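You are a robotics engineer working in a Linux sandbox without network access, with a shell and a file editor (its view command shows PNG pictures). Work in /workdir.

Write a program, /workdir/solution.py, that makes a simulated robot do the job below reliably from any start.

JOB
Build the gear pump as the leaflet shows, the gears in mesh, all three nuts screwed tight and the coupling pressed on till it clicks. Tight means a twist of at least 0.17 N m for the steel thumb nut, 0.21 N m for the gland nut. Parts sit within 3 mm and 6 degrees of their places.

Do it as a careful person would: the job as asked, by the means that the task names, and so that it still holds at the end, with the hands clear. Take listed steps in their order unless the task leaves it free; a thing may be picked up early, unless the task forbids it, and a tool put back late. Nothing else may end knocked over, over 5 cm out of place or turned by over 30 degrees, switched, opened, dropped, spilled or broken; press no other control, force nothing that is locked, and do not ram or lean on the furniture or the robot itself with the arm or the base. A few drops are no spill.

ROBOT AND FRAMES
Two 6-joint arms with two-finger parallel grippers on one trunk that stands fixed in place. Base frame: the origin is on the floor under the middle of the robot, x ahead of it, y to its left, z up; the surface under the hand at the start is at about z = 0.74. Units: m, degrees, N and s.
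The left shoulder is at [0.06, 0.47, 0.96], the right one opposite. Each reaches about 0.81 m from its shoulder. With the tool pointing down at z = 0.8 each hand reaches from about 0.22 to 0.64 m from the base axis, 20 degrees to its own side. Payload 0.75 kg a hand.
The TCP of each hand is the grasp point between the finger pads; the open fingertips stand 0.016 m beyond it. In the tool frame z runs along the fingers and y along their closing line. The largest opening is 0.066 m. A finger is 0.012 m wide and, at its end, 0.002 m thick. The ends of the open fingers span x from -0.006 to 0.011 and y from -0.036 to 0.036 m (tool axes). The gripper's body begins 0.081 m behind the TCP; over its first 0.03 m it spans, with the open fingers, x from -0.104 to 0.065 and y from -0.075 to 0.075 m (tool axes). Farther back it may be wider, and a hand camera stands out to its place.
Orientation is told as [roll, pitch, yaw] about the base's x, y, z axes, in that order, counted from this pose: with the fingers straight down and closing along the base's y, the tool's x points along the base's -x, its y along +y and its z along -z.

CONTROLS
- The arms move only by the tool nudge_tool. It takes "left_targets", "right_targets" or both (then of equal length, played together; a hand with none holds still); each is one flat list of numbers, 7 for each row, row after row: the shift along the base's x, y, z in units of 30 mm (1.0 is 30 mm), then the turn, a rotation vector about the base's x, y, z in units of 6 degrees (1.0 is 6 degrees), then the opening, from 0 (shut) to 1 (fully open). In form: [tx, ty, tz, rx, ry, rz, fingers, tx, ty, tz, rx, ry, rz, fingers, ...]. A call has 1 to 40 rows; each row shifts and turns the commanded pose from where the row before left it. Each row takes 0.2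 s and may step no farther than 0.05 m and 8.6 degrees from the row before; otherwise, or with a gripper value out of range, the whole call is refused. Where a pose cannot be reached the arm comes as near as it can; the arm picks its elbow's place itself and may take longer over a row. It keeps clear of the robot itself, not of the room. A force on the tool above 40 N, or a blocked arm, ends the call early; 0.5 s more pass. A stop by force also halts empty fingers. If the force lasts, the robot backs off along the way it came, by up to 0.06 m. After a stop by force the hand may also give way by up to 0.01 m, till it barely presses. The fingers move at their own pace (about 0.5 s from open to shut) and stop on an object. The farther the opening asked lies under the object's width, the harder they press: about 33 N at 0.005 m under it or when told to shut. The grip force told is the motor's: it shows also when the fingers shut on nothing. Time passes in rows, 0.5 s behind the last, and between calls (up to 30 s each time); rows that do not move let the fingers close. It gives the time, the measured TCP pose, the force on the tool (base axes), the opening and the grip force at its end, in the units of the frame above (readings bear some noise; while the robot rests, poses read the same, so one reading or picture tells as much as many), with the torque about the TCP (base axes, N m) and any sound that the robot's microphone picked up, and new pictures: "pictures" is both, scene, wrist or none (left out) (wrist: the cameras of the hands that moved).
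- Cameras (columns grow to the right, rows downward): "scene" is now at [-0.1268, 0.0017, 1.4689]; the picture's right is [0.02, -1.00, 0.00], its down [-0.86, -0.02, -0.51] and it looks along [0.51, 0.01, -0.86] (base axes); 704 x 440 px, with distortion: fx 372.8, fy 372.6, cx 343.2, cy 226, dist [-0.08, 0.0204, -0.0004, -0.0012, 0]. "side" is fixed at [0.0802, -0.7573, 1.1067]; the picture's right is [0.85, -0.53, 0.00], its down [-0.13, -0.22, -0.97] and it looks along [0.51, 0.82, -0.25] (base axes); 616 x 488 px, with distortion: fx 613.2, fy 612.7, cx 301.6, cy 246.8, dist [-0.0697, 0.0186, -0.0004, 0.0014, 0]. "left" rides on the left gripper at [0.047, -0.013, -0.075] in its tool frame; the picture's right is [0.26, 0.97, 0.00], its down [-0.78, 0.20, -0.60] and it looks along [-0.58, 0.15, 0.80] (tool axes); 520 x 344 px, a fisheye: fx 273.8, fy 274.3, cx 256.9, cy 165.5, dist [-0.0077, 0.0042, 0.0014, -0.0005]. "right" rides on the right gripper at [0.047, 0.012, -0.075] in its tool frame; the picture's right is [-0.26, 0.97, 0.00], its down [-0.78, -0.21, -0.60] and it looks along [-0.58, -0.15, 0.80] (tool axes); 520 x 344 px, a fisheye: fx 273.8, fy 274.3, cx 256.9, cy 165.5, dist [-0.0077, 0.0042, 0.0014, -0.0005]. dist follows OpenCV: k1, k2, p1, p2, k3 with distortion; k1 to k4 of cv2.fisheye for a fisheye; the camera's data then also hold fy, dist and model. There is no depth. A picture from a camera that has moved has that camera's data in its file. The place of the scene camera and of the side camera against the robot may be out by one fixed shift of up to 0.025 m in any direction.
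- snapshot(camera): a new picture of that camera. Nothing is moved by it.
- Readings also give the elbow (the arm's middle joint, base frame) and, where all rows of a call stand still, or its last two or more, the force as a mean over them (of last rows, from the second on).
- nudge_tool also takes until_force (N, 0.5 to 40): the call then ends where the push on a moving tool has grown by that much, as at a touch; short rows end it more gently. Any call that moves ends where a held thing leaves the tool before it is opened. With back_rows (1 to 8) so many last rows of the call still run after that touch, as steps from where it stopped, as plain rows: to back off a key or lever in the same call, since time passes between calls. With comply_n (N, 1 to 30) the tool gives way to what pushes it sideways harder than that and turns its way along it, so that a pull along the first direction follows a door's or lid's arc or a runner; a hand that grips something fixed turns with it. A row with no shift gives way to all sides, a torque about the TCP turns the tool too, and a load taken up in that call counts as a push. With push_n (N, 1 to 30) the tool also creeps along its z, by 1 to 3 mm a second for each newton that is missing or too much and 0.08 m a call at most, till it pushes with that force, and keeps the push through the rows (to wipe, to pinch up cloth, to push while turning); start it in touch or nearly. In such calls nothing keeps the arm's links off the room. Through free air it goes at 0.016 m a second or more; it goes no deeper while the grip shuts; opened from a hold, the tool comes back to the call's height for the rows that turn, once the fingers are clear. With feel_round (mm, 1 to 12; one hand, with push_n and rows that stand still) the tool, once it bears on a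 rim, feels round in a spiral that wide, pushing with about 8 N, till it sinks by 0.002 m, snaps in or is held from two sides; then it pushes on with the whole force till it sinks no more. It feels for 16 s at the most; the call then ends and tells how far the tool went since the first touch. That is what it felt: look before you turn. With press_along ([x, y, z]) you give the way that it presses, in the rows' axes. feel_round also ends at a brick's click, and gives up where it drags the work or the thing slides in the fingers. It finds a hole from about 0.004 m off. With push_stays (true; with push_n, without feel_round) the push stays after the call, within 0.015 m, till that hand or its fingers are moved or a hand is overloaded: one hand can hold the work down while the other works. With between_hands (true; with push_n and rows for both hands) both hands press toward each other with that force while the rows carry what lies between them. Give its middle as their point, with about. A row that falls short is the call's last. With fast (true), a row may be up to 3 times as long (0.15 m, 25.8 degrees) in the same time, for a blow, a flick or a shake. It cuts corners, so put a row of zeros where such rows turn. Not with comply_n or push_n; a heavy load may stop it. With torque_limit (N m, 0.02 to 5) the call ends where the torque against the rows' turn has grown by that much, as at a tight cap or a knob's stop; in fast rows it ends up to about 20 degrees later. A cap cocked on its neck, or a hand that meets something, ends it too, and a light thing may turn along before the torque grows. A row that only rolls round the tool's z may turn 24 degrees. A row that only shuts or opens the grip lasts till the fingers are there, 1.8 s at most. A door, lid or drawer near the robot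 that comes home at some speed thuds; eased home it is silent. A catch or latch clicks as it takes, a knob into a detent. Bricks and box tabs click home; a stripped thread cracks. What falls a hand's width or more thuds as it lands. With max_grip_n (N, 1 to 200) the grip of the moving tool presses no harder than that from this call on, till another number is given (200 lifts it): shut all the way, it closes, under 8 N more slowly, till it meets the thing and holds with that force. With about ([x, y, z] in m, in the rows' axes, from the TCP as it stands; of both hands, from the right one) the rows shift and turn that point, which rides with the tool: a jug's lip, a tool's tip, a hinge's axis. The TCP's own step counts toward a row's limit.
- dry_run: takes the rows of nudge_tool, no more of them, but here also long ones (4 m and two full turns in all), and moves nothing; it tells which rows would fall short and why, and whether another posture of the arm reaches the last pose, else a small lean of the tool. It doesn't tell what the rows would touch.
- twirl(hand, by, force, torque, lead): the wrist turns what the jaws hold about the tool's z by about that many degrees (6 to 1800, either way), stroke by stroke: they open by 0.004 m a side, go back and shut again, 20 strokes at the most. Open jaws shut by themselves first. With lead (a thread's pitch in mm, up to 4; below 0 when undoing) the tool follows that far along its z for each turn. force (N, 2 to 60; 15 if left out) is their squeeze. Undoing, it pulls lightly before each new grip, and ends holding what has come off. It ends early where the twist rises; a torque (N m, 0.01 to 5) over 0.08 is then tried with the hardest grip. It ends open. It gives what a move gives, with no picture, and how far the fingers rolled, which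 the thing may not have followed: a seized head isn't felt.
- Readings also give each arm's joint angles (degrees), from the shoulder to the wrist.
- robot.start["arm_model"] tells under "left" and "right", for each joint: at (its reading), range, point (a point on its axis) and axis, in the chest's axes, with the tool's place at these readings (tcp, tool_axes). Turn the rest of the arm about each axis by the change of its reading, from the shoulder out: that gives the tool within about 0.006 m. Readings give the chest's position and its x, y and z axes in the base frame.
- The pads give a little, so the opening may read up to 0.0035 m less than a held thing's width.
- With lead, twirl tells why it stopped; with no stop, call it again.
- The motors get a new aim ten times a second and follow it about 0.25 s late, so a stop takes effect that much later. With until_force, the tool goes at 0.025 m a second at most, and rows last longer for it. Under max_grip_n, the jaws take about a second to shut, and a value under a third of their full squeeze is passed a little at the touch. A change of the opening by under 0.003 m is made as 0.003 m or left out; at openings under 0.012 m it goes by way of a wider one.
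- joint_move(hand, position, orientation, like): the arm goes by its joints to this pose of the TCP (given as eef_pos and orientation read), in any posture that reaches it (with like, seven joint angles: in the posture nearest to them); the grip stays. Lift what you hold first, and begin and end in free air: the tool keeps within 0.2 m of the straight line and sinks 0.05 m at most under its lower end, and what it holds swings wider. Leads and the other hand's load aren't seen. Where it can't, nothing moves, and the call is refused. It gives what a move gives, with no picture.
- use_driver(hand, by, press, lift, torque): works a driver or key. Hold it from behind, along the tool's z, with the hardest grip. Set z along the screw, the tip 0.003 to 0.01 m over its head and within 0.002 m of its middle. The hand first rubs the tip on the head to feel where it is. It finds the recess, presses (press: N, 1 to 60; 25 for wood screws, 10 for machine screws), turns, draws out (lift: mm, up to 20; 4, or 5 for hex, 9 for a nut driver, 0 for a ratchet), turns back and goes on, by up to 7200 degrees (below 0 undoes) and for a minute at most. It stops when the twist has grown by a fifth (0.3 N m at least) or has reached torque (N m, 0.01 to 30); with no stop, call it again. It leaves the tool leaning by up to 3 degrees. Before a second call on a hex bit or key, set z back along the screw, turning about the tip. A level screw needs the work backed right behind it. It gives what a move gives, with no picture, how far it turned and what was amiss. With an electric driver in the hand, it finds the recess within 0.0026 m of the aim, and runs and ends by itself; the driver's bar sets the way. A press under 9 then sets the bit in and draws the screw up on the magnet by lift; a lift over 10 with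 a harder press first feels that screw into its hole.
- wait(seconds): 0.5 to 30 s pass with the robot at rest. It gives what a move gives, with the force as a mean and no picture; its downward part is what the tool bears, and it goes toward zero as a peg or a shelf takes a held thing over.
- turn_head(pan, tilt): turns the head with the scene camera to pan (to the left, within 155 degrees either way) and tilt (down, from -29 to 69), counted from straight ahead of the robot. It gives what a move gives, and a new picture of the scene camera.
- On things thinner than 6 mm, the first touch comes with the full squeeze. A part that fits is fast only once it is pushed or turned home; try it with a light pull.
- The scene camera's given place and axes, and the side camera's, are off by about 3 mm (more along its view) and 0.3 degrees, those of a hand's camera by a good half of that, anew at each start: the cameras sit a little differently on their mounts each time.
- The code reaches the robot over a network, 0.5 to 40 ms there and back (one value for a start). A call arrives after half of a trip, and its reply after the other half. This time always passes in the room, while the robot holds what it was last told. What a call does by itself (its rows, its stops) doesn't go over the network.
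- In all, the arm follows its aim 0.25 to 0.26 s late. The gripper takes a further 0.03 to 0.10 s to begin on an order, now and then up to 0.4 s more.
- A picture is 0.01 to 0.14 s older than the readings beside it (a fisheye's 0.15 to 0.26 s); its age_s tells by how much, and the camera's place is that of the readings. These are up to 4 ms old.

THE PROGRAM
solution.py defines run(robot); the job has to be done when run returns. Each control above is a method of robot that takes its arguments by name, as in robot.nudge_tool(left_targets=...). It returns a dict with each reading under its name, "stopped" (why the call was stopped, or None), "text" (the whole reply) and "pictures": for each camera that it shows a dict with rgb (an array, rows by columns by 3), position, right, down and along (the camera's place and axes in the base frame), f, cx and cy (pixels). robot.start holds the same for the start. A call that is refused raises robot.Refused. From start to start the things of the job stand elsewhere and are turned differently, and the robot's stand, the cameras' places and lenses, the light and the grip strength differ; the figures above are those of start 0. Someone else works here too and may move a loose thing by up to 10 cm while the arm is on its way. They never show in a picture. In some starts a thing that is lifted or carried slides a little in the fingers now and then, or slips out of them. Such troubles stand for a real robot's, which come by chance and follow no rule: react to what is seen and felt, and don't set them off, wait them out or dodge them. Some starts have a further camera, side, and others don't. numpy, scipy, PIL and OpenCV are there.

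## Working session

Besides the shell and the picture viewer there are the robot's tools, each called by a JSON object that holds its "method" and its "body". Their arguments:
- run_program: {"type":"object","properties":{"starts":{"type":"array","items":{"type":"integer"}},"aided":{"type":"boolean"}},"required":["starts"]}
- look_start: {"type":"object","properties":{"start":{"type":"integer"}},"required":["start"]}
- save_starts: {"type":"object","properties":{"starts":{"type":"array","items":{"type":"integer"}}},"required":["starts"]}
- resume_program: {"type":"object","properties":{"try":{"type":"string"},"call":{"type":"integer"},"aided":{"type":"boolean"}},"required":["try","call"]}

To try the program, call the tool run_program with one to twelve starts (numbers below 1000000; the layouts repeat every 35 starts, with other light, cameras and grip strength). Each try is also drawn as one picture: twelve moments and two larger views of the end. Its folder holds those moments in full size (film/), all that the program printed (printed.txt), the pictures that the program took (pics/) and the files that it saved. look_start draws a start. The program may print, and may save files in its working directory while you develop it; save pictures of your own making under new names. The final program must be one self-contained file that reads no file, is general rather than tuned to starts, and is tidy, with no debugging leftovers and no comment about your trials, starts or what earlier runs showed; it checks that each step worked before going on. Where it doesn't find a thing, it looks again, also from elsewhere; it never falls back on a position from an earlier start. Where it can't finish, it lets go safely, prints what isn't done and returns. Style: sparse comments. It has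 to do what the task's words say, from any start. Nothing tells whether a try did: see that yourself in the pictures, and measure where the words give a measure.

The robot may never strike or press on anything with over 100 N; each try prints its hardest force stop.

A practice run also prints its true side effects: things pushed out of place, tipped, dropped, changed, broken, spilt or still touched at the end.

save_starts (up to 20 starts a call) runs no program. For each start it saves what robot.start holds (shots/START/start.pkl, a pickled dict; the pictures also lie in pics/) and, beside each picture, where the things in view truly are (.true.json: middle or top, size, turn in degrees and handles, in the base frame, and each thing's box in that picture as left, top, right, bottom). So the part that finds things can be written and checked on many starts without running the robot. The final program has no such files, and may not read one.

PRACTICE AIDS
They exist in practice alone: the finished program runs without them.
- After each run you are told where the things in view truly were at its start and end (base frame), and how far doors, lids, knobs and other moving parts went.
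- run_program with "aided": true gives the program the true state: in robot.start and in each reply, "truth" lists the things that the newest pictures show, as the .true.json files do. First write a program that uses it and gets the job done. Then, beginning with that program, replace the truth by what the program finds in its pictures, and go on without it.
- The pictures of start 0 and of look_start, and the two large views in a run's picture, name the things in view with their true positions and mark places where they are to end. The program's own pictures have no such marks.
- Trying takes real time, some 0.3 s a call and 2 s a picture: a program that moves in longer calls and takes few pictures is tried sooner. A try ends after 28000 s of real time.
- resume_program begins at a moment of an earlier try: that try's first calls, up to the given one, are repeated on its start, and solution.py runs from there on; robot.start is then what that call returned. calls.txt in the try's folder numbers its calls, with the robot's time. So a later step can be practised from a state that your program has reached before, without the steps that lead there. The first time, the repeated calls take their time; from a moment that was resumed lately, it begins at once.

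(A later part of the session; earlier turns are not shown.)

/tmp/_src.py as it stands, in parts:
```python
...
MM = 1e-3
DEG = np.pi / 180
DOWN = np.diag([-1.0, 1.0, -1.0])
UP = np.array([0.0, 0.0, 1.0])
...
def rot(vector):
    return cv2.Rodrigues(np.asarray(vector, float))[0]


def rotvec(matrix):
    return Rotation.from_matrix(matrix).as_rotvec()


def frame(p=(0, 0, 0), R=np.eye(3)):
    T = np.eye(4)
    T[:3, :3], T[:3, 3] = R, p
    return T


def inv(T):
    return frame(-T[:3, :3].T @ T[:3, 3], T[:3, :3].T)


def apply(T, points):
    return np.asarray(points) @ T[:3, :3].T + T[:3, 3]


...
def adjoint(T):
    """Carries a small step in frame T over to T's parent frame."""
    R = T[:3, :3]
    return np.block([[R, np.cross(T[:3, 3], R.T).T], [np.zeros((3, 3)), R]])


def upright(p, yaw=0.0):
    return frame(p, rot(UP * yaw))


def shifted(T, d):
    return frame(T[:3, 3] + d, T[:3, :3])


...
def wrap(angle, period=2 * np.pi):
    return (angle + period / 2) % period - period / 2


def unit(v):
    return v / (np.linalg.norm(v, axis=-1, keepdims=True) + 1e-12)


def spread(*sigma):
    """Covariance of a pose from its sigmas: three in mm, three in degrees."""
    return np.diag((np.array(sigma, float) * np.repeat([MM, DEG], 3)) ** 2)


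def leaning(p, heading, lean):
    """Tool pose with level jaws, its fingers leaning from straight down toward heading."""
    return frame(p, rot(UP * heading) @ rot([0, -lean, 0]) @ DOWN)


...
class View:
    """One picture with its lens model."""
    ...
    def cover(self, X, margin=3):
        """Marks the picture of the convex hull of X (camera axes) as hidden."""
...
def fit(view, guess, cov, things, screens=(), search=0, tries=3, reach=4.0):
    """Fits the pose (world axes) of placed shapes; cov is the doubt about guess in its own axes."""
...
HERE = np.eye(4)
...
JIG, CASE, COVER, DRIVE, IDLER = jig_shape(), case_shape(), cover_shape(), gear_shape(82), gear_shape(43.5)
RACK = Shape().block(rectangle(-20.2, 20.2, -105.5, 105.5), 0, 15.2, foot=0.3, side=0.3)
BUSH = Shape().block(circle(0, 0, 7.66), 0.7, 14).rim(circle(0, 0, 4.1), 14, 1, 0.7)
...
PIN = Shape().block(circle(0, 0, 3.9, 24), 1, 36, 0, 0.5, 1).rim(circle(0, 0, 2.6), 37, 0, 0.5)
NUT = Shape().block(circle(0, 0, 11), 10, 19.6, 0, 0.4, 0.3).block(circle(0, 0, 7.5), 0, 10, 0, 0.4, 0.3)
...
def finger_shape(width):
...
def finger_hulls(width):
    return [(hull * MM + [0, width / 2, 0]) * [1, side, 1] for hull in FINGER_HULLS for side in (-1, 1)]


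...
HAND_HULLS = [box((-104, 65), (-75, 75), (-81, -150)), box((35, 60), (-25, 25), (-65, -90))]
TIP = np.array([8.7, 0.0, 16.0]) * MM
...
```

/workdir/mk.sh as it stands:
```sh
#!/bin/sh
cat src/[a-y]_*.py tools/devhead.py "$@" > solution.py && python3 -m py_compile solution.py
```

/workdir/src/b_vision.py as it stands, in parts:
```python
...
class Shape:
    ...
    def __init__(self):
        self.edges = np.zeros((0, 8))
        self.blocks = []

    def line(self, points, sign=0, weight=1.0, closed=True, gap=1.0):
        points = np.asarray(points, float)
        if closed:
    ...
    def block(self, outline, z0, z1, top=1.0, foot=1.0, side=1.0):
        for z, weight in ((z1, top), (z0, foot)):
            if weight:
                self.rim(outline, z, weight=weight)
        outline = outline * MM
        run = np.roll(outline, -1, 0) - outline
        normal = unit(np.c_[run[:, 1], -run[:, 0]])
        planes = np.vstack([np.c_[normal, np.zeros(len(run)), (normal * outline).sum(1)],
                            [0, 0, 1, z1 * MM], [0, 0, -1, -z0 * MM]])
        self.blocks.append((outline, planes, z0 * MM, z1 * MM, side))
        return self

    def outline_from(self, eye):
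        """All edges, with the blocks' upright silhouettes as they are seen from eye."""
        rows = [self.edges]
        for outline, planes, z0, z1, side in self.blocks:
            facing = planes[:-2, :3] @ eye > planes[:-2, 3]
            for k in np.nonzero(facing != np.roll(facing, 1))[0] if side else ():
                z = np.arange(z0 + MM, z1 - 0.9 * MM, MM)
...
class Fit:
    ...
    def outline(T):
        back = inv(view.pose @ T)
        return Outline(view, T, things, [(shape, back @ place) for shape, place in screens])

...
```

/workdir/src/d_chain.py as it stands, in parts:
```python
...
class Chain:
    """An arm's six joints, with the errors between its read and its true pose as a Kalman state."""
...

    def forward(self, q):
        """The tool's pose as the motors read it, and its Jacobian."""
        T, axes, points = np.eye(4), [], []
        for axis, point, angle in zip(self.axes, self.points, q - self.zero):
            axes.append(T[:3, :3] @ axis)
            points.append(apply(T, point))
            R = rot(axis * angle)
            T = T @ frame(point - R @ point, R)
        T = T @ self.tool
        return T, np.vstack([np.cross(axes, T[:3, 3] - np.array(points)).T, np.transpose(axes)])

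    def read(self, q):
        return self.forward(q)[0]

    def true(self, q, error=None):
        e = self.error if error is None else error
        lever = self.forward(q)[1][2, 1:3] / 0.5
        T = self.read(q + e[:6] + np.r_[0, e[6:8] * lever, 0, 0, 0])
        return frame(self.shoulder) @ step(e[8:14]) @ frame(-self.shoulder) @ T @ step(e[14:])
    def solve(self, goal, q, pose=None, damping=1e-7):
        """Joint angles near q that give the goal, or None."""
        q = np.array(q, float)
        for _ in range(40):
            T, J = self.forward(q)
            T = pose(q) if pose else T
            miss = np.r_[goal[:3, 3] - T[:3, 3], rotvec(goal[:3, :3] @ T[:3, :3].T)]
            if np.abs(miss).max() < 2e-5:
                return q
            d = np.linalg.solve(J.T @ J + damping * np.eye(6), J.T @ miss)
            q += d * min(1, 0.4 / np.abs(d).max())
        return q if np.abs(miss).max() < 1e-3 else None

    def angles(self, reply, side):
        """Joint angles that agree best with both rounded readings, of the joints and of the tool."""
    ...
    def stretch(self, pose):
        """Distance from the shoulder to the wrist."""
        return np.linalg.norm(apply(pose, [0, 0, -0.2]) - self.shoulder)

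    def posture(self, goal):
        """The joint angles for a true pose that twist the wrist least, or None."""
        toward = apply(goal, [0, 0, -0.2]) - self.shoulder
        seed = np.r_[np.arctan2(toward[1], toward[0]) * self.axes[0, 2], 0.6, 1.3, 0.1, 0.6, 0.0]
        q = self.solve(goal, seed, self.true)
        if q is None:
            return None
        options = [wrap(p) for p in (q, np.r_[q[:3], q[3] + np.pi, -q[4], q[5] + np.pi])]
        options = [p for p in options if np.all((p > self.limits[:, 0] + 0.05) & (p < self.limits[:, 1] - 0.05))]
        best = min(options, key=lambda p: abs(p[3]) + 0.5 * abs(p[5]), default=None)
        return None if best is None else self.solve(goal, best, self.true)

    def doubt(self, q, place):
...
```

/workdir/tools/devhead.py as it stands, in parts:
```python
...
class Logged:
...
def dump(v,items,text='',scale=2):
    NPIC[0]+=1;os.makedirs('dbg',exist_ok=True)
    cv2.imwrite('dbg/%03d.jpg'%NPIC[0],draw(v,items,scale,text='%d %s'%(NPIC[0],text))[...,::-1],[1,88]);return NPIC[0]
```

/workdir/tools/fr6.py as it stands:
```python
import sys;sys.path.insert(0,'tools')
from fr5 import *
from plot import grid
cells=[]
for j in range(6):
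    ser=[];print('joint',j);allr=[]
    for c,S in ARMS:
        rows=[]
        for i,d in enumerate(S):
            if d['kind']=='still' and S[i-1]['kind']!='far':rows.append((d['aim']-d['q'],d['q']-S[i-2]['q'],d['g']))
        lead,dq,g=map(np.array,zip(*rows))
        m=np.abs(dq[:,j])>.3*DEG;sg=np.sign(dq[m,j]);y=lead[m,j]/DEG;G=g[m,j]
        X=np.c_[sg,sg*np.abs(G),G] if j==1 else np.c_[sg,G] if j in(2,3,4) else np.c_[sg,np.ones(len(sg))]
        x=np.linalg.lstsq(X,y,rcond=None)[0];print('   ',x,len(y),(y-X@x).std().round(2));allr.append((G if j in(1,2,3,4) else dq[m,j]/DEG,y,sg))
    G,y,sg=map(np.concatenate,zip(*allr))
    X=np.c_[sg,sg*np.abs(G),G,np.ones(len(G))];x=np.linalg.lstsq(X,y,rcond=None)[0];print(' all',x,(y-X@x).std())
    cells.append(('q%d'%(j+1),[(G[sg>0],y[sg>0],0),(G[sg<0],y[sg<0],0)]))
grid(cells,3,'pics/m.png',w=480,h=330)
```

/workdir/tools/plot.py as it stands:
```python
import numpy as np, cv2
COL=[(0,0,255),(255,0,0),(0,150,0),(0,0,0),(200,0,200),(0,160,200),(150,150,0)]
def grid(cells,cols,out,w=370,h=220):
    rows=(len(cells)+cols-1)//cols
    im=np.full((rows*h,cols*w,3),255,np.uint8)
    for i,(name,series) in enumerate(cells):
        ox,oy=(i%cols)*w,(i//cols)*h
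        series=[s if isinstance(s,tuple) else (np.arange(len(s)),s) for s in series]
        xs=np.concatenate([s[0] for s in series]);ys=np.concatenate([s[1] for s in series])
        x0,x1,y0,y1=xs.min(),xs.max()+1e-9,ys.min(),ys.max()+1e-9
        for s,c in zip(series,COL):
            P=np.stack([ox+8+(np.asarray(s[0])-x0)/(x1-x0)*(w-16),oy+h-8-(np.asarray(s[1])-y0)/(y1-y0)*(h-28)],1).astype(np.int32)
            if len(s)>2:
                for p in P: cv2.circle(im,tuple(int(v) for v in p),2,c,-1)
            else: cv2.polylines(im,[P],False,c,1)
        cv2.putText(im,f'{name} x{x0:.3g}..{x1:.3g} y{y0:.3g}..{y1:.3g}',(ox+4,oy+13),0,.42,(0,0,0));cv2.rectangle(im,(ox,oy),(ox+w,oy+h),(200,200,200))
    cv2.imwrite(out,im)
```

```bash
cd /workdir; python3 - <<'E'
s=open('src/d_chain.py').read()
s=s.replace('''    def forward(self, q):
        """The tool's pose as the motors read it, and its Jacobian."""
        T, axes, points = np.eye(4), [], []
        for axis, point, angle in zip(self.axes, self.points, q - self.zero):
            axes.append(T[:3, :3] @ axis)
            points.append(apply(T, point))
            R = rot(axis * angle)
            T = T @ frame(point - R @ point, R)
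        T = T @ self.tool
        return T, np.vstack([np.cross(axes, T[:3, 3] - np.array(points)).T, np.transpose(axes)])

    def read(self, q):
        return self.forward(q)[0]

    def true(self, q, error=None):
        e = self.error if error is None else error
        lever = self.forward(q)[1][2, 1:3] / 0.5
''','''    def links(self, q):
        """The tool's pose as the motors read it, and each joint's axis and place."""
        R, p, axes, points = np.eye(3), np.zeros(3), np.zeros((6, 3)), np.zeros((6, 3))
        for j, angle in enumerate(q - self.zero):
            axes[j], points[j] = R @ self.axes[j], R @ self.points[j] + p
            R = R @ rot(self.axes[j] * angle)
            p = points[j] - R @ self.points[j]
        return frame(p, R) @ self.tool, axes, points

    def read(self, q):
        return self.links(q)[0]

    def forward(self, q):
        """The read pose and its Jacobian."""
        T, axes, points = self.links(q)
        return T, np.vstack([np.cross(axes, T[:3, 3] - points).T, axes.T])

    def load(self, q):
        """The arm's weight about each joint, as a lever in metres."""
        T, axes, points = self.links(q)
        masses = [(0.75, points[2], 2), (1.1, apply(T, [0, 0, -0.2]), 3), (1.0, apply(T, [0, 0, -0.12]), 5)]
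        return sum(m * np.cross(axes, at - points)[:, 2] * (np.arange(6) < n) for m, at, n in masses)

    def true(self, q, error=None):
        e = self.error if error is None else error
        lever = self.forward(q)[1][2, 1:3] / 0.5
''')
s=s.replace('''        """The joint angles for a true pose that twist the wrist least, or None."""
        toward = apply(goal, [0, 0, -0.2]) - self.shoulder
        seed = np.r_[np.arctan2(toward[1], toward[0]) * self.axes[0, 2], 0.6, 1.3, 0.1, 0.6, 0.0]
        q = self.solve(goal, seed, self.true)
        if q is None:
            return None
        options = [wrap(p) for p in (q, np.r_[q[:3], q[3] + np.pi, -q[4], q[5] + np.pi])]
        options = [p for p in options if np.all((p > self.limits[:, 0] + 0.05) & (p < self.limits[:, 1] - 0.05))]
        best = min(options, key=lambda p: abs(p[3]) + 0.5 * abs(p[5]), default=None)
        return None if best is None else self.solve(goal, best, self.true)
''','''        """The joint angles for a true pose, with the wrist bent the usual way, or None."""
        toward = apply(goal, [0, 0, -0.2]) - self.shoulder
        seed = np.r_[np.arctan2(toward[1], toward[0]) * self.axes[0, 2], 0.6, 1.3, 0.1, 0.6, 0.0]
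        q = self.solve(goal, seed, self.true)
        if q is not None and wrap(q[4]) < 0:
            q = self.solve(goal, np.r_[q[:3], q[3] + np.pi, -q[4], q[5] + np.pi], self.true)
        return None if q is None else wrap(q)
''')
open('src/d_chain.py','w').write(s)
E
cat > src/e_arm.py <<'E'


# ---------------------------------------------------------------- the arms

class Trouble(Exception):
    """A step didn't work."""


class Arm:
    """Moves one soft arm to true poses: each joint is led by as much as weight and friction hold it back."""

    OPEN = 0.066
    DROOP = np.array([0, 1.0, 0.73, 7.4, 3.7, 0]) * DEG
    PLAY = np.array([0.11, 0.21, 0.3, 0.1, 0.15, 0.1]) * DEG
    PLAY_BY_LOAD = np.array([0, 0.51, 0, 0, 0, 0]) * DEG

    def __init__(self, robot, side):
        self.robot, self.side = robot, side
        self.chain = Chain(robot.start, side)
        self.trim = np.zeros(12)
        self.trim_cov = np.diag(np.array([0.02, 0.08, 0.08, 0.06, 0.06, 0.03, 0.03, 0.1, 0.08, 0.05, 0.05, 0.05]) * DEG) ** 2
        self.opening = self.OPEN
        self.note(robot.start)
        self.aim, self.lost = self.q + self.band(self.q)[0], True
        picture = robot.start["pictures"][side]
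        self.lens = inv(self.chain.read(self.q)) @ View(picture).pose
        self.lens_doubt = spread(1.2, 1.2, 2, 0.12, 0.12, 0.12)
        self.find_lens(picture)

    def note(self, reply):
        self.reply = reply
        self.q = self.chain.angles(reply, self.side)
        self.pose = self.chain.true(self.q)
        self.width = reply[self.side + "_grip_width"]
        self.squeeze = reply[self.side + "_grasp_force"]
        self.force = np.array(reply.get(self.side + "_mean force", reply[self.side + "_wrist_force"]))

    def find_lens(self, picture):
        """Finds how the camera sits on the hand from the edges of the fingers."""
        view, A = View(picture), adjoint(self.lens)
        view.pose = self.lens
        found = fit(view, HERE, A @ self.lens_doubt @ A.T, [(finger_shape(self.width), HERE)], search=12, reach=5)
        if found.support > 0.7:
            self.lens = inv(found.pose) @ self.lens
            self.lens_doubt = np.linalg.inv(np.linalg.inv(self.lens_doubt) + A.T @ found.info @ A)

    def look(self):
        self.drive([], still=1, pictures="wrist")
        view = View(self.reply["pictures"][self.side])
        view.pose = self.pose @ self.lens
        for hull in finger_hulls(self.width):
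            view.cover(apply(inv(self.lens), hull))
        return view

    def band(self, q):
        """Middle and half width of the range of leads within which each joint stays put."""
        load = self.chain.load(q)
        return self.DROOP * load + self.trim[:6], self.PLAY + self.PLAY_BY_LOAD * np.abs(load) + self.trim[6:]

    def learn_band(self, ways):
        k = np.nonzero(ways)[0]
        middle, half = self.band(self.q)
        back = np.linalg.pinv(self.chain.forward(self.q)[1])[k]
        noise = back @ spread(0.6, 0.6, 0.6, 0.23, 0.23, 0.23) @ back.T + np.eye(len(k)) * (0.06 * DEG) ** 2
        H = np.c_[np.eye(6), np.diag(ways)][k]
        self.trim_cov[:6, :6] += np.eye(6) * (0.015 * DEG) ** 2
        miss, cov = (self.aim - self.q - middle - half * ways)[k], H @ self.trim_cov @ H.T + noise
        if len(k) and miss @ np.linalg.solve(cov, miss) < 25:
            gain = self.trim_cov @ H.T @ np.linalg.inv(cov)
            self.trim += gain @ miss
            self.trim_cov -= gain @ H @ self.trim_cov

    def drive(self, aims, still=0, **options):
        """Sends commanded joint angles as rows; says why the call was stopped, if it was."""
        rows, last = [], self.chain.read(self.aim)
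        for aim in aims:
            T = self.chain.read(aim)
            row = np.r_[(T[:3, 3] - last[:3, 3]) / 0.03, rotvec(T[:3, :3] @ last[:3, :3].T) / (6 * DEG)]
            n = int(max(np.linalg.norm(row[:3]) / 1.6, np.linalg.norm(row[3:]) / 1.4)) + 1
            rows += [row / n] * n
            last, self.aim = T, aim
        rows += [np.zeros(6)] * still
        for k in range(0, len(rows), 40):
            flat = [round(float(v), 5) for row in rows[k:k + 40] for v in (*row, self.opening / self.OPEN)]
            self.note(self.robot.nudge_tool(**{self.side + "_targets": flat}, **options))
            if self.reply["stopped"] or "is now the" in self.reply["text"]:
                self.aim, self.lost = self.q.copy(), True
                return self.reply["stopped"] or "out of reach"
        return None

    def track(self, path, free=True, **options):
        """Follows a path of joint angles, taking up each joint's friction ahead of its motion."""
        at, aims, least = self.q, [], 0.06 * DEG
        ways = np.zeros(6)
        for k, q in enumerate(path):
            ahead = path[min(k + 2, len(path) - 1)] - at
            ways = np.where(np.abs(ahead) > least, np.sign(ahead), ways)
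            middle, half = self.band(q)
            if k == 0 and np.abs(self.q + middle + half * ways - self.aim).max() > 0.5 * DEG:
                aims.append(self.q + middle + 0.8 * half * ways)
            aims.append(q + middle + half * ways)
            at = q
        before = self.q
        stopped = self.drive(aims, **options)
        if free and not stopped:
            self.learn_band(ways * (ways * (self.q - before) > 0.1 * DEG))
        return stopped

    def follow(self, poses, **options):
        path = [self.q]
        for pose in poses:
            path.append(self.chain.solve(pose, path[-1], self.chain.true))
            if path[-1] is None:
                raise Trouble(f"the {self.side} arm can't reach a pose")
        return self.track(path[1:], **options)

    def line(self, goal, pace=0.015, **options):
        """A straight way, pace metres a row."""
        start = self.pose
        shift, turn = goal[:3, 3] - start[:3, 3], rotvec(goal[:3, :3] @ start[:3, :3].T)
        n = int(max(np.linalg.norm(shift) / pace, np.linalg.norm(turn) / (7 * DEG))) + 1
        return self.follow([frame(start[:3, 3] + shift * t, rot(turn * t) @ start[:3, :3])
                            for t in np.arange(1, n + 1) / n], **options)

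    def slide(self, shift, pace=0.002, **options):
        """Shifts the commanded pose as it is."""
        n, start = int(np.linalg.norm(shift) / pace) + 1, self.chain.read(self.aim)
        aims = [self.aim]
        for k in range(n):
            aims.append(self.chain.solve(shifted(start, np.multiply(shift, (k + 1) / n)), aims[-1]))
        return self.drive(aims[1:], **options)

    def jump(self, q):
        """Goes by the joints; this also makes the commanded pose known again."""
        middle, half = self.band(q)
        self.aim = q + middle + half * np.sign(q - self.q) * (np.abs(q - self.q) > 0.1 * DEG)
        T = self.chain.read(self.aim)
        self.note(self.robot.joint_move(
            hand=self.side, position=T[:3, 3].tolist(), like=np.insert(self.aim / DEG, 2, 0).tolist(),
            orientation=Rotation.from_matrix(T[:3, :3] @ DOWN).as_euler("xyz", degrees=True).tolist()))
        self.lost = bool(self.reply["stopped"])
        if self.lost:
            self.aim = self.q.copy()

    def grip(self, width, **options):
        self.opening = float(np.clip(width, 0, self.OPEN))
        self.drive([], still=1, **options)
E
sed -i 's/(weight)/(weight)/; s/for _ in range(40):\n            T, J/XX/' src/d_chain.py
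sed -i 's/if np.abs(miss).max() < 2e-5:/if np.abs(miss).max() < (2e-5 if pose else 1e-7):/' src/d_chain.py
cat > exp7.py <<'E'
def run(robot):
    robot=Logged(robot);rng=np.random.default_rng(1)
    L=Arm(robot,'left');R=Arm(robot,'right');D=[]
    R.jump(R.chain.posture(leaning([.3,-.38,1.],0,0)))
    for dh,lean,y in((0,35,.04),(20,42,.02),(-20,30,.09)):
        h=-40*DEG;G=leaning([.555,y,.88],h+dh*DEG,lean*DEG);L.jump(L.chain.posture(shifted(G,[0,0,.04])));print(L.q/DEG,L.chain.stretch(G))
        def err(z):
            e=(L.pose[:3,3]-G[:3,3]-[0,0,z]);return e
        for rep in range(6):
          for var in 'ABCD':
            L.line(shifted(G,[rng.uniform(-.01,.01),rng.uniform(-.01,.01),.04]),.02)
            L.line(shifted(G,[0,0,.025]),.01)
            L.line(shifted(G,[0,0,.012]),.005);E=[err(.012)];zl=.012
            for z in{'A':(.008,.004,0),'B':(.008,.004,0),'C':(0,),'D':(.008,.004,0)}[var]:
                if var=='A':L.line(shifted(G,[0,0,z]),.002)
                else:L.slide(-.6*E[-1]+[0,0,z-zl],.0021 if var!='D' else .0005)
                E.append(err(z));zl=z
            D.append((dh,var,np.array(E)@rot(UP*h)/MM))
        print(L.trim/DEG)
    pickle.dump(D,open('log.pkl','wb'))
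E
./mk.sh exp7.py
```

```text
(no output)
```

{"method": "run_program", "body": {"starts": [1,2]}}

```text
start 1: the program ran to its end; ended at 542 s after 400 calls; force stops 0; side effects: none; picture: runs/014_start1/film.png
truly, at the start (base frame, m): dowel pin middle [0.585, 0.25, 0.76], turned -90.0 degrees; dowel pin middle [0.585, 0.202, 0.76], turned -90.0 degrees; carbon bush middle [0.387, 0.159, 0.747], turned -94.0 degrees; carbon bush middle [0.509, 0.17, 0.747], turned -68.0 degrees; gear case middle [0.494, -0.134, 0.748], turned -99.0 degrees; drive gear middle [0.585, 0.364, 0.785], turned -79.0 degrees; idler gear middle [0.585, 0.304, 0.766], turned -79.0 degrees; pump cover middle [0.642, -0.192, 0.752], turned -85.0 degrees; shaft seal middle [0.517, 0.283, 0.747], turned -63.0 degrees; steel thumb nut middle [0.422, -0.124, 0.75], turned -103.0 degrees; steel thumb nut middle [0.359, -0.165, 0.75], turned -108.0 degrees; gland nut middle [0.358, -0.248, 0.75], turned -76.0 degrees; shaft coupling middle [0.405, 0.337, 0.752], turned -57.0 degrees
truly, at the end (base frame, m): dowel pin middle [0.585, 0.25, 0.76], turned -90.0 degrees; dowel pin middle [0.585, 0.202, 0.76], turned -90.0 degrees; carbon bush middle [0.387, 0.159, 0.747], turned -94.0 degrees; carbon bush middle [0.509, 0.17, 0.747], turned -68.0 degrees; gear case middle [0.494, -0.134, 0.748], turned -99.0 degrees; drive gear middle [0.585, 0.364, 0.785], turned -79.0 degrees; idler gear middle [0.585, 0.304, 0.766], turned -79.0 degrees; pump cover middle [0.642, -0.192, 0.752], turned -85.0 degrees; shaft seal middle [0.517, 0.283, 0.747], turned -63.0 degrees; steel thumb nut middle [0.422, -0.124, 0.75], turned -103.0 degrees; steel thumb nut middle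 [0.359, -0.165, 0.75], turned -108.0 degrees; gland nut middle [0.358, -0.248, 0.75], turned -76.0 degrees; shaft coupling middle [0.405, 0.337, 0.752], turned -57.0 degrees; gear pump leaflet middle [0.799, -0.034, 0.873], turned -89.0 degrees
[41.48 42.43 58.58 -1.28 44.3   2.09] 0.5475286556188553
[-0.06 -0.33  0.14 -0.04  0.15 -0.11  0.03  0.06  0.06 -0.04  0.02  0.01]
[ 47.66  44.61  57.13 -27.11  42.99  41.78] 0.5518577592373031
[ 0.04 -0.17 -0.03  0.06  0.29 -0.06  0.03  0.07  0.05 -0.04 -0.    0.01]
[ 33.51  39.82  61.28  16.22  52.81 -33.3 ] 0.5411761237336292
[-0.11  0.07 -0.46  0.07  0.32 -0.07  0.04  0.07  0.07 -0.02  0.02  0.02]

start 2: the program ran to its end; ended at 531 s after 400 calls; force stops 0; side effects: none; picture: runs/014_start2/film.png
truly, at the start (base frame, m): dowel pin middle [0.585, 0.25, 0.76], turned -90.0 degrees; dowel pin middle [0.585, 0.202, 0.76], turned -90.0 degrees; carbon bush middle [0.459, 0.083, 0.747], turned -53.0 degrees; carbon bush middle [0.53, 0.208, 0.747], turned -87.0 degrees; gear case middle [0.513, -0.19, 0.748], turned -94.0 degrees; drive gear middle [0.585, 0.364, 0.785], turned -79.0 degrees; idler gear middle [0.585, 0.304, 0.766], turned -79.0 degrees; pump cover middle [0.65, -0.183, 0.752], turned -86.0 degrees; shaft seal middle [0.451, 0.297, 0.747], turned -87.0 degrees; steel thumb nut middle [0.412, -0.001, 0.75], turned -94.0 degrees; steel thumb nut middle [0.371, -0.17, 0.75], turned -62.0 degrees; gland nut middle [0.409, -0.269, 0.75], turned -129.0 degrees; shaft coupling middle [0.403, 0.265, 0.752], turned -78.0 degrees
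truly, at the end (base frame, m): dowel pin middle [0.585, 0.25, 0.76], turned -90.0 degrees; dowel pin middle [0.585, 0.202, 0.76], turned -90.0 degrees; carbon bush middle [0.459, 0.083, 0.747], turned -53.0 degrees; carbon bush middle [0.53, 0.208, 0.747], turned -87.0 degrees; gear case middle [0.513, -0.19, 0.748], turned -94.0 degrees; drive gear middle [0.585, 0.364, 0.785], turned -79.0 degrees; idler gear middle [0.585, 0.304, 0.766], turned -79.0 degrees; pump cover middle [0.65, -0.183, 0.752], turned -86.0 degrees; shaft seal middle [0.451, 0.297, 0.747], turned -87.0 degrees; steel thumb nut middle [0.412, -0.001, 0.75], turned -94.0 degrees; steel thumb nut middle [0.371, -0.17, 0.75], turned -62.0 degrees; gland nut middle [0.409, -0.269, 0.75], turned -129.0 degrees; shaft coupling middle [0.403, 0.265, 0.752], turned -78.0 degrees; gear pump leaflet middle [0.825, -0.088, 0.873], turned -88.0 degrees
[41.24 42.45 58.64 -1.   44.03  1.38] 0.5473738900941022
[-0.09  0.35 -0.68 -0.01  0.31 -0.13  0.01  0.01  0.15 -0.    0.02 -0.02]
[ 47.65  44.88  56.12 -26.68  43.34  41.  ] 0.5517051349833162
[ 0.19 -0.49 -0.    0.27  0.5   0.05  0.02  0.01  0.16 -0.01  0.04 -0.02]
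[ 33.59  39.55  61.21  16.42  53.   -33.47] 0.5410224268838406
[ 0.16 -0.05  0.03  0.04 -0.07  0.16  0.02  0.01  0.15  0.02  0.04  0.02]
```

```bash
cd /workdir; python3 - <<'E'
import pickle,numpy as np
np.set_printoptions(precision=2,suppress=True,linewidth=220)
D=sum([pickle.load(open('runs/014_start%d/log.pkl'%s,'rb')) for s in(1,2)],[])
for var in 'ABCD':
  for dh in(0,20,-20):
    E=np.array([d[2] for d in D if d[1]==var and d[0]==dh]);print(var,dh,'mean',*E.mean(0),'rms',*np.sqrt((E**2).mean(0)))
E
```

```text
A 0 mean [ 0.14 -0.39  0.17] [ 0.02 -0.25  0.38] [-0.25 -0.11 -0.4 ] [-0.39 -0.15 -0.2 ] rms [0.91 0.86 0.74] [0.91 0.62 1.27] [0.44 0.61 0.81] [0.71 0.53 1.02]
A 20 mean [ 0.46  0.23 -0.16] [0.54 0.36 0.42] [0.25 0.13 0.08] [0.36 0.12 0.29] rms [0.79 0.57 1.19] [0.83 0.75 1.6 ] [0.75 0.61 1.35] [0.86 0.49 1.65]
A -20 mean [-0.05  0.01  0.72] [-0.38 -0.13  0.08] [-0.12 -0.25  0.31] [-0.21 -0.32  0.15] rms [0.58 1.22 1.65] [0.64 1.28 1.01] [0.43 0.86 1.5 ] [0.72 0.97 1.45]
B 0 mean [-0.15 -0.15 -0.09] [-0.49 -0.04 -1.25] [-0.33 -0.23 -0.12] [-0.11 -0.32 -0.01] rms [1.   0.62 1.2 ] [0.79 0.4  1.53] [0.7  0.42 0.84] [0.59 0.51 0.88]
B 20 mean [0.21 0.33 0.19] [-0.3   0.21 -0.55] [-0.27  0.06 -0.33] [-0.12  0.   -0.46] rms [0.68 0.6  0.72] [0.48 0.39 1.01] [0.52 0.45 1.12] [0.51 0.38 0.98]
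B -20 mean [-0.02 -0.08  0.37] [-0.31 -0.11 -0.3 ] [-0.47 -0.15 -0.6 ] [-0.24 -0.03 -0.24] rms [0.59 0.84 0.93] [0.54 0.83 0.57] [0.62 0.85 1.3 ] [0.64 0.43 1.06]
C 0 mean [ 0.11 -0.39  0.2 ] [-0.14 -0.23  0.29] rms [0.45 0.79 0.86] [0.57 0.68 0.82]
C 20 mean [ 0.19  0.03 -0.08] [-0.43  0.1  -0.48] rms [0.52 0.65 0.73] [0.6  0.57 1.01]
C -20 mean [-0.07  0.15 -0.12] [-0.11  0.12  0.16] rms [0.53 0.85 0.91] [0.52 0.68 0.61]
D 0 mean [ 0.19 -0.06  0.69] [-0.42  0.02 -1.49] [-0.48  0.14 -0.75] [-0.37  0.15 -0.2 ] rms [0.63 0.6  0.94] [0.74 0.35 1.81] [0.74 0.37 1.35] [0.64 0.29 1.18]
D 20 mean [ 0.1  -0.02  0.37] [-0.25 -0.17 -0.79] [-0.39 -0.06 -1.45] [-0.23 -0.17 -0.76] rms [0.37 0.87 1.02] [0.41 0.66 1.29] [0.88 0.67 1.98] [0.71 0.68 1.34]
D -20 mean [-0.32  0.39  0.59] [-0.68  0.   -1.31] [-0.32 -0.03 -1.13] [-0.12  0.01 -0.27] rms [0.92 0.72 0.69] [0.93 0.53 1.72] [0.62 0.62 1.52] [0.46 0.7  0.61]
```

```bash
cd /workdir
python3 - <<'E'
s=open('src/b_vision.py').read()
s=s.replace('''        self.blocks = []

''','''        self.blocks = []
        self.cloud = np.zeros((0, 3))

''',1)
s=s.replace('''        self.blocks.append((outline, planes, z0 * MM, z1 * MM, side))
        return self
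''','''        self.blocks.append((outline, planes, z0 * MM, z1 * MM, side))
        grid = np.mgrid[tuple(slice(a, b, 4 * MM) for a, b in zip(outline.min(0), outline.max(0)))].reshape(2, -1).T
        top = grid[(grid @ normal.T < planes[:-2, 3]).all(1)]
        wall = np.vstack([p + np.outer(np.arange(0, 1, min(1, 3 * MM / np.linalg.norm(d))), d) for p, d in zip(outline, run)])
        wall = wall[::max(1, int(2 * MM * len(wall) / np.linalg.norm(run, axis=1).sum()))]
        self.cloud = np.vstack([self.cloud, np.c_[top, np.full(len(top), z1 * MM)]]
                               + [np.c_[wall, np.full(len(wall), z * MM)] for z in np.arange(z1, z0, -4.0)])
        return self
''',1)
open('src/b_vision.py','w').write(s)
E
cat > src/f_plan.py <<'E'


# ---------------------------------------------------------------- where a hand may go

def pinch(point, heading, lean, ahead=2 * MM):
    """Tool pose whose lowest finger corners are level with point and a little short of it."""
    T = leaning(np.zeros(3), heading, lean)
    return shifted(T, point - apply(T, TIP) - ahead * np.array([np.cos(heading), np.sin(heading), 0]))


def viewpoint(arm, target, heading, lean, distance):
    """Tool pose whose camera sees target just ahead of the fingertips."""
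    T, eye = leaning(np.zeros(3), heading, lean), arm.lens[:3, 3]
    return shifted(T, target - apply(T, eye + unit(np.array([0.016, 0, 0.016]) - eye) * distance))


class Hand:
    """The hand's hulls at one opening, for telling how near it comes to things."""

    def __init__(self, width):
        hulls = finger_hulls(width) + HAND_HULLS
        self.margins = np.array([0, 0, 2, 2, 2, 2]) * MM
        self.planes = [np.unique(ConvexHull(hull).equations.round(6), axis=0) for hull in hulls]
        self.corners = np.vstack(hulls[2:])

    def clearance(self, pose, cloud, table):
        local = apply(inv(pose), cloud[np.linalg.norm(cloud - apply(pose, [0, 0, -0.06]), axis=1) < 0.16])
        gaps = [(local @ planes[:, :3].T + planes[:, 3]).max(1).min(initial=1.0) for planes in self.planes]
        return min((gaps - self.margins).min(), apply(pose, self.corners)[:, 2].min() - table - 4 * MM)


def strain(arm, pose):
    """How awkward a pose is for an arm: 0 is easy, infinite is not to be taken."""
    stretch = arm.chain.stretch(pose)
    if stretch > 0.61:
        return np.inf
    q = arm.chain.posture(pose)
    if q is None:
        return np.inf
    elbow, twist, bend, roll = q[2] / DEG, abs(q[3]) / DEG, q[4] / DEG, abs(q[5]) / DEG
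    if elbow < 33 or elbow > 150 or twist > 125 or bend < 17 or bend > 115 or roll > 160:
        return np.inf
    return max(0, 62 - elbow) ** 2 / 300 + max(0, 35 - bend) ** 2 / 150 + (twist / 90) ** 2


def best_heading(arm, place, lean, hand, cloud, table, headings=None):
    """The cost and heading of the best of the poses place(heading, lean)."""
    toward = place(0, lean)[:3, 3] - arm.chain.shoulder
    if headings is None:
        headings = np.arctan2(toward[1], toward[0]) + np.arange(-72, 73, 9) * DEG
    best = np.inf, None
    for heading in headings:
        pose = place(heading, lean)
        cost = strain(arm, pose)
        if cost < best[0]:
            gap = hand.clearance(pose, cloud, table) / MM
            cost += np.inf if gap < 1.5 else max(0, 7 - gap) ** 2 / 5
        if cost < best[0]:
            best = cost, heading
    return best
E
cat > tools/pl0.py <<'E'
import sys;sys.path.insert(0,'tools')
from dev import *
import time
st=pickle.load(open('shots/0/start.pkl','rb'))
class Rb:start=st
L=Arm(Rb,'left');R=Arm(Rb,'right');JP=upright([.575,.03,.74])
print([len(s.cloud) for s in(JIG,CASE,COVER,RACK,DRIVE,BUSH,PIN,NUT)])
def at(x,y,z,yaw=0):return JP@upright(np.array([x,y,z])*MM,yaw)
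def cloud(items):return np.vstack([apply(p,s.cloud) for s,p in items])
def table(name,arm,point,width,items,leans=(15,25,30,35,40,45)):
    c=cloud(items);H=Hand(width*MM);print(name,arm.side)
    for lean in leans:
        row=''
        for h in range(-100,101,10):
            P=pinch(point,h*DEG,lean*DEG);s=strain(arm,P)
            row+='     .  ' if not np.isfinite(s) else '%4.1f/%-3d'%(s,np.clip(H.clearance(P,c,.74)/MM,-9,99))
        print('%3d'%lean,row.replace('     .  ',' . ') if 0 else row[:88+16] if arm.side=='left' else row[72:])
print('   ',''.join('%8d'%h for h in range(-100,21,10)));print('   ',''.join('%8d'%h for h in range(-10,101,10)))
I=[(JIG,JP)];t=time.time()
table('bushL',L,at(0,12.5,43)[:3,3],22,I);table('bushR',L,at(0,-12.5,43)[:3,3],22,I)
table('pinL',L,at(14,36,56)[:3,3],15,I);table('pinR',L,at(14,-36,56)[:3,3],15,I)
I+=[(CASE,at(0,0,42)),(PIN,at(14,36,31)),(PIN,at(14,-36,31)),(DRIVE,at(0,12.5,31))]
table('idler',L,at(0,-12.5,62)[:3,3],15,I)
I+=[(COVER,at(0,0,58))]
table('nutL',L,at(0,54,78)[:3,3],30,I);table('nutR',R,at(0,-54,78)[:3,3],30,I)
I+=[(NUT,at(0,54,68)),(NUT,at(0,-54,68))]
table('seal',L,at(0,12.5,82)[:3,3],22,I);table('gland',L,at(0,12.5,80)[:3,3],38,I)
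print(time.time()-t)
E
python3 tools/pl0.py
```

```text
[3630, 811, 1008, 1200, 868, 169, 217, 271]
        -100     -90     -80     -70     -60     -50     -40     -30     -20     -10       0      10      20
         -10       0      10      20      30      40      50      60      70      80      90     100
bushL left
 15      .       .       .       .       .       .       .       .       .       .       .       .       .  
 25      .       .       .       .   2.1/1   1.5/0   1.4/-1  1.5/1   2.0/1       .       .       .       .  
 30      .       .       .   1.3/1   0.7/0   0.4/-3  0.3/-2  0.4/1   0.6/1   1.3/0   2.7/1       .       .  
 35      .       .   1.4/0   0.5/-1  0.2/-4  0.1/-6  0.1/-2  0.1/1   0.2/1   0.5/0   1.3/1       .       .  
 40      .   2.6/1   0.8/0   0.3/-2  0.3/-7  0.9/-7  1.3/-1  0.9/1   0.3/1   0.2/0   0.7/1   2.4/0       .  
 45      .   1.8/1   0.5/0   0.3/-2  1.0/-8      .       .       .   1.1/1   0.3/0   0.5/2   1.6/0       .  
bushR left
 15      .       .       .       .       .       .       .       .       .       .       .       .       .  
 25      .       .       .       .       .       .       .       .       .       .       .       .       .  
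 30      .       .       .       .   2.0/1   1.4/0   1.3/0   1.5/0   2.2/1       .       .       .       .  
 35      .       .       .   1.4/0   0.7/1   0.4/0   0.3/0   0.4/0   0.8/1   1.8/0       .       .       .  
 40      .       .   1.8/0   0.6/-1  0.3/-2  0.5/-2  0.7/0   0.4/0   0.3/1   0.8/0   2.4/1       .       .  
 45      .       .   1.1/0   0.4/-6  0.8/-6  2.0/-4      .   1.7/0   0.6/1   0.5/0   1.4/2       .       .  
pinL left
 15      .       .       .       .       .       .       .       .       .       .       .       .       .  
 25      .       .       .       .   1.9/3   1.3/5   1.1/2   1.2/0   1.5/-2  2.3/-3      .       .       .  
 30      .       .   2.9/-2  1.2/0   0.6/3   0.3/5   0.2/1   0.2/-1  0.4/-3  0.8/-4  1.8/-5      .       .  
 35      .       .   1.4/-3  0.5/0   0.2/3   0.0/5   0.1/1   0.1/-1  0.1/-4  0.3/-4  0.8/-4  2.4/-2      .  
 40      .   2.8/-5  0.8/-3  0.3/0   0.2/3   0.7/5   1.1/1   1.0/-2  0.4/-5  0.2/-4  0.4/-4  1.4/-1      .  
 45      .   1.9/-5  0.5/-4  0.3/0   0.7/3   2.0/5       .       .   1.3/-5  0.4/-5  0.3/-4  1.0/-1      .  
pinR left
 15      .       .       .       .       .       .       .       .       .       .       .       .       .  
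 25      .       .       .       .       .       .       .       .       .       .       .       .       .  
 30      .       .       .       .       .       .       .       .       .       .       .       .       .  
 35      .       .       .       .       .   2.7/4   2.5/3       .       .       .       .       .       .  
 40      .       .       .       .   1.5/5   0.9/4   0.8/4   1.1/2   2.0/0       .       .       .       .  
 45      .       .       .   1.6/0   0.7/3   1.0/5   1.2/4   0.8/3   0.9/1   2.3/-1      .       .       .  
idler left
 15      .       .       .       .       .       .       .       .       .       .       .       .       .  
 25      .       .       .       .       .       .       .       .       .       .       .       .       .  
 30      .       .       .       .   2.1/-6  1.5/-8  1.3/-8  1.6/-8  2.3/-7      .       .       .       .  
 35      .       .       .   1.5/-2  0.7/-6  0.4/-8  0.3/-8  0.4/-7  0.8/-5  1.8/-2      .       .       .  
 40      .       .   1.8/1   0.6/-2  0.2/-6  0.3/-7  0.5/-7  0.3/-6  0.3/-2  0.8/0   2.4/2       .       .  
 45      .       .   1.0/1   0.3/-2  0.6/-6  1.6/-7  2.1/-6  1.3/-4  0.4/0   0.5/1   1.4/3       .       .  
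nutL left
 15      .       .       .       .       .       .       .       .       .       .       .       .       .  
 25      .       .   1.7/8   0.8/8   0.4/8   0.2/8   0.1/8   0.2/8   0.3/8   0.5/8   1.1/8   2.2/6       .  
 30      .   2.1/8   0.8/8   0.2/8   0.1/8   0.0/8   0.0/8   0.0/8   0.0/8   0.1/8   0.4/8   1.1/6       .  
 35      .   1.2/8   0.4/8   0.1/8   0.1/8   0.1/7   0.2/8   0.2/8   0.1/8   0.1/8   0.2/8   0.6/7   1.9/3  
 40      .   0.8/8   0.2/8   0.2/7   0.2/7   0.8/8   1.4/8   1.2/7   0.6/7   0.2/7   0.2/8   0.4/7   1.3/4  
 45  2.5/7   0.6/8   0.3/7   0.3/8   0.7/7   2.2/8       .       .   1.5/8   0.5/7   0.3/8   0.3/8   1.0/4  
nutR right
 15      .       .       .       .       .       .       .       .       .       .       .       .  
 25      .       .       .       .       .       .       .       .       .       .       .       .  
 30      .       .       .   1.9/8   1.3/8   1.1/8   1.2/8   1.7/8       .       .       .       .  
 35      .       .   1.4/7   0.6/8   0.3/8   0.2/7   0.3/7   0.5/8   1.2/7       .       .       .  
 40      .   1.8/8   0.6/8   0.2/8   0.2/8   0.4/8   0.2/7   0.2/7   0.5/7   1.5/8       .       .  
 45      .   1.1/8   0.3/8   0.4/7   1.2/7   1.9/8   1.4/8   0.5/8   0.3/8   0.9/8       .       .  
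seal left
 15      .       .       .       .       .       .       .       .       .       .       .       .       .  
 25      .       .       .       .   2.5/0   1.8/0   1.6/0   1.8/0   2.4/0       .       .       .       .  
 30      .       .       .   1.5/0   0.8/0   0.5/0   0.4/0   0.5/0   0.8/0   1.5/0       .       .       .  
 35      .       .   1.6/0   0.6/0   0.2/0   0.1/0   0.0/0   0.0/0   0.2/0   0.5/0   1.5/0       .       .  
 40      .   2.7/0   0.8/0   0.2/0   0.1/0   0.4/0   0.6/0   0.4/0   0.1/0   0.2/0   0.7/0   2.5/0       .  
 45      .   1.8/0   0.5/0   0.3/0   0.6/0   1.6/0       .   1.7/0   0.6/0   0.3/0   0.5/0   1.6/0       .  
gland left
 15      .       .       .       .       .       .       .       .       .       .       .       .       .  
 25      .       .       .       .   2.4/7   1.8/7   1.6/6   1.8/3   2.4/2       .       .       .       .  
 30      .       .       .   1.5/7   0.8/7   0.5/7   0.4/5   0.5/2   0.8/2   1.4/2       .       .       .  
 35      .       .   1.5/7   0.6/7   0.2/7   0.1/7   0.0/3   0.0/1   0.2/1   0.5/2   1.5/2       .       .  
 40      .   2.7/7   0.8/7   0.2/7   0.1/7   0.4/5   0.6/2   0.4/1   0.1/1   0.2/2   0.7/2   2.5/2       .  
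 45      .   1.8/7   0.5/7   0.3/7   0.6/6   1.7/3       .   1.7/0   0.6/0   0.3/2   0.5/2   1.6/2       .  
1.6917307376861572
```

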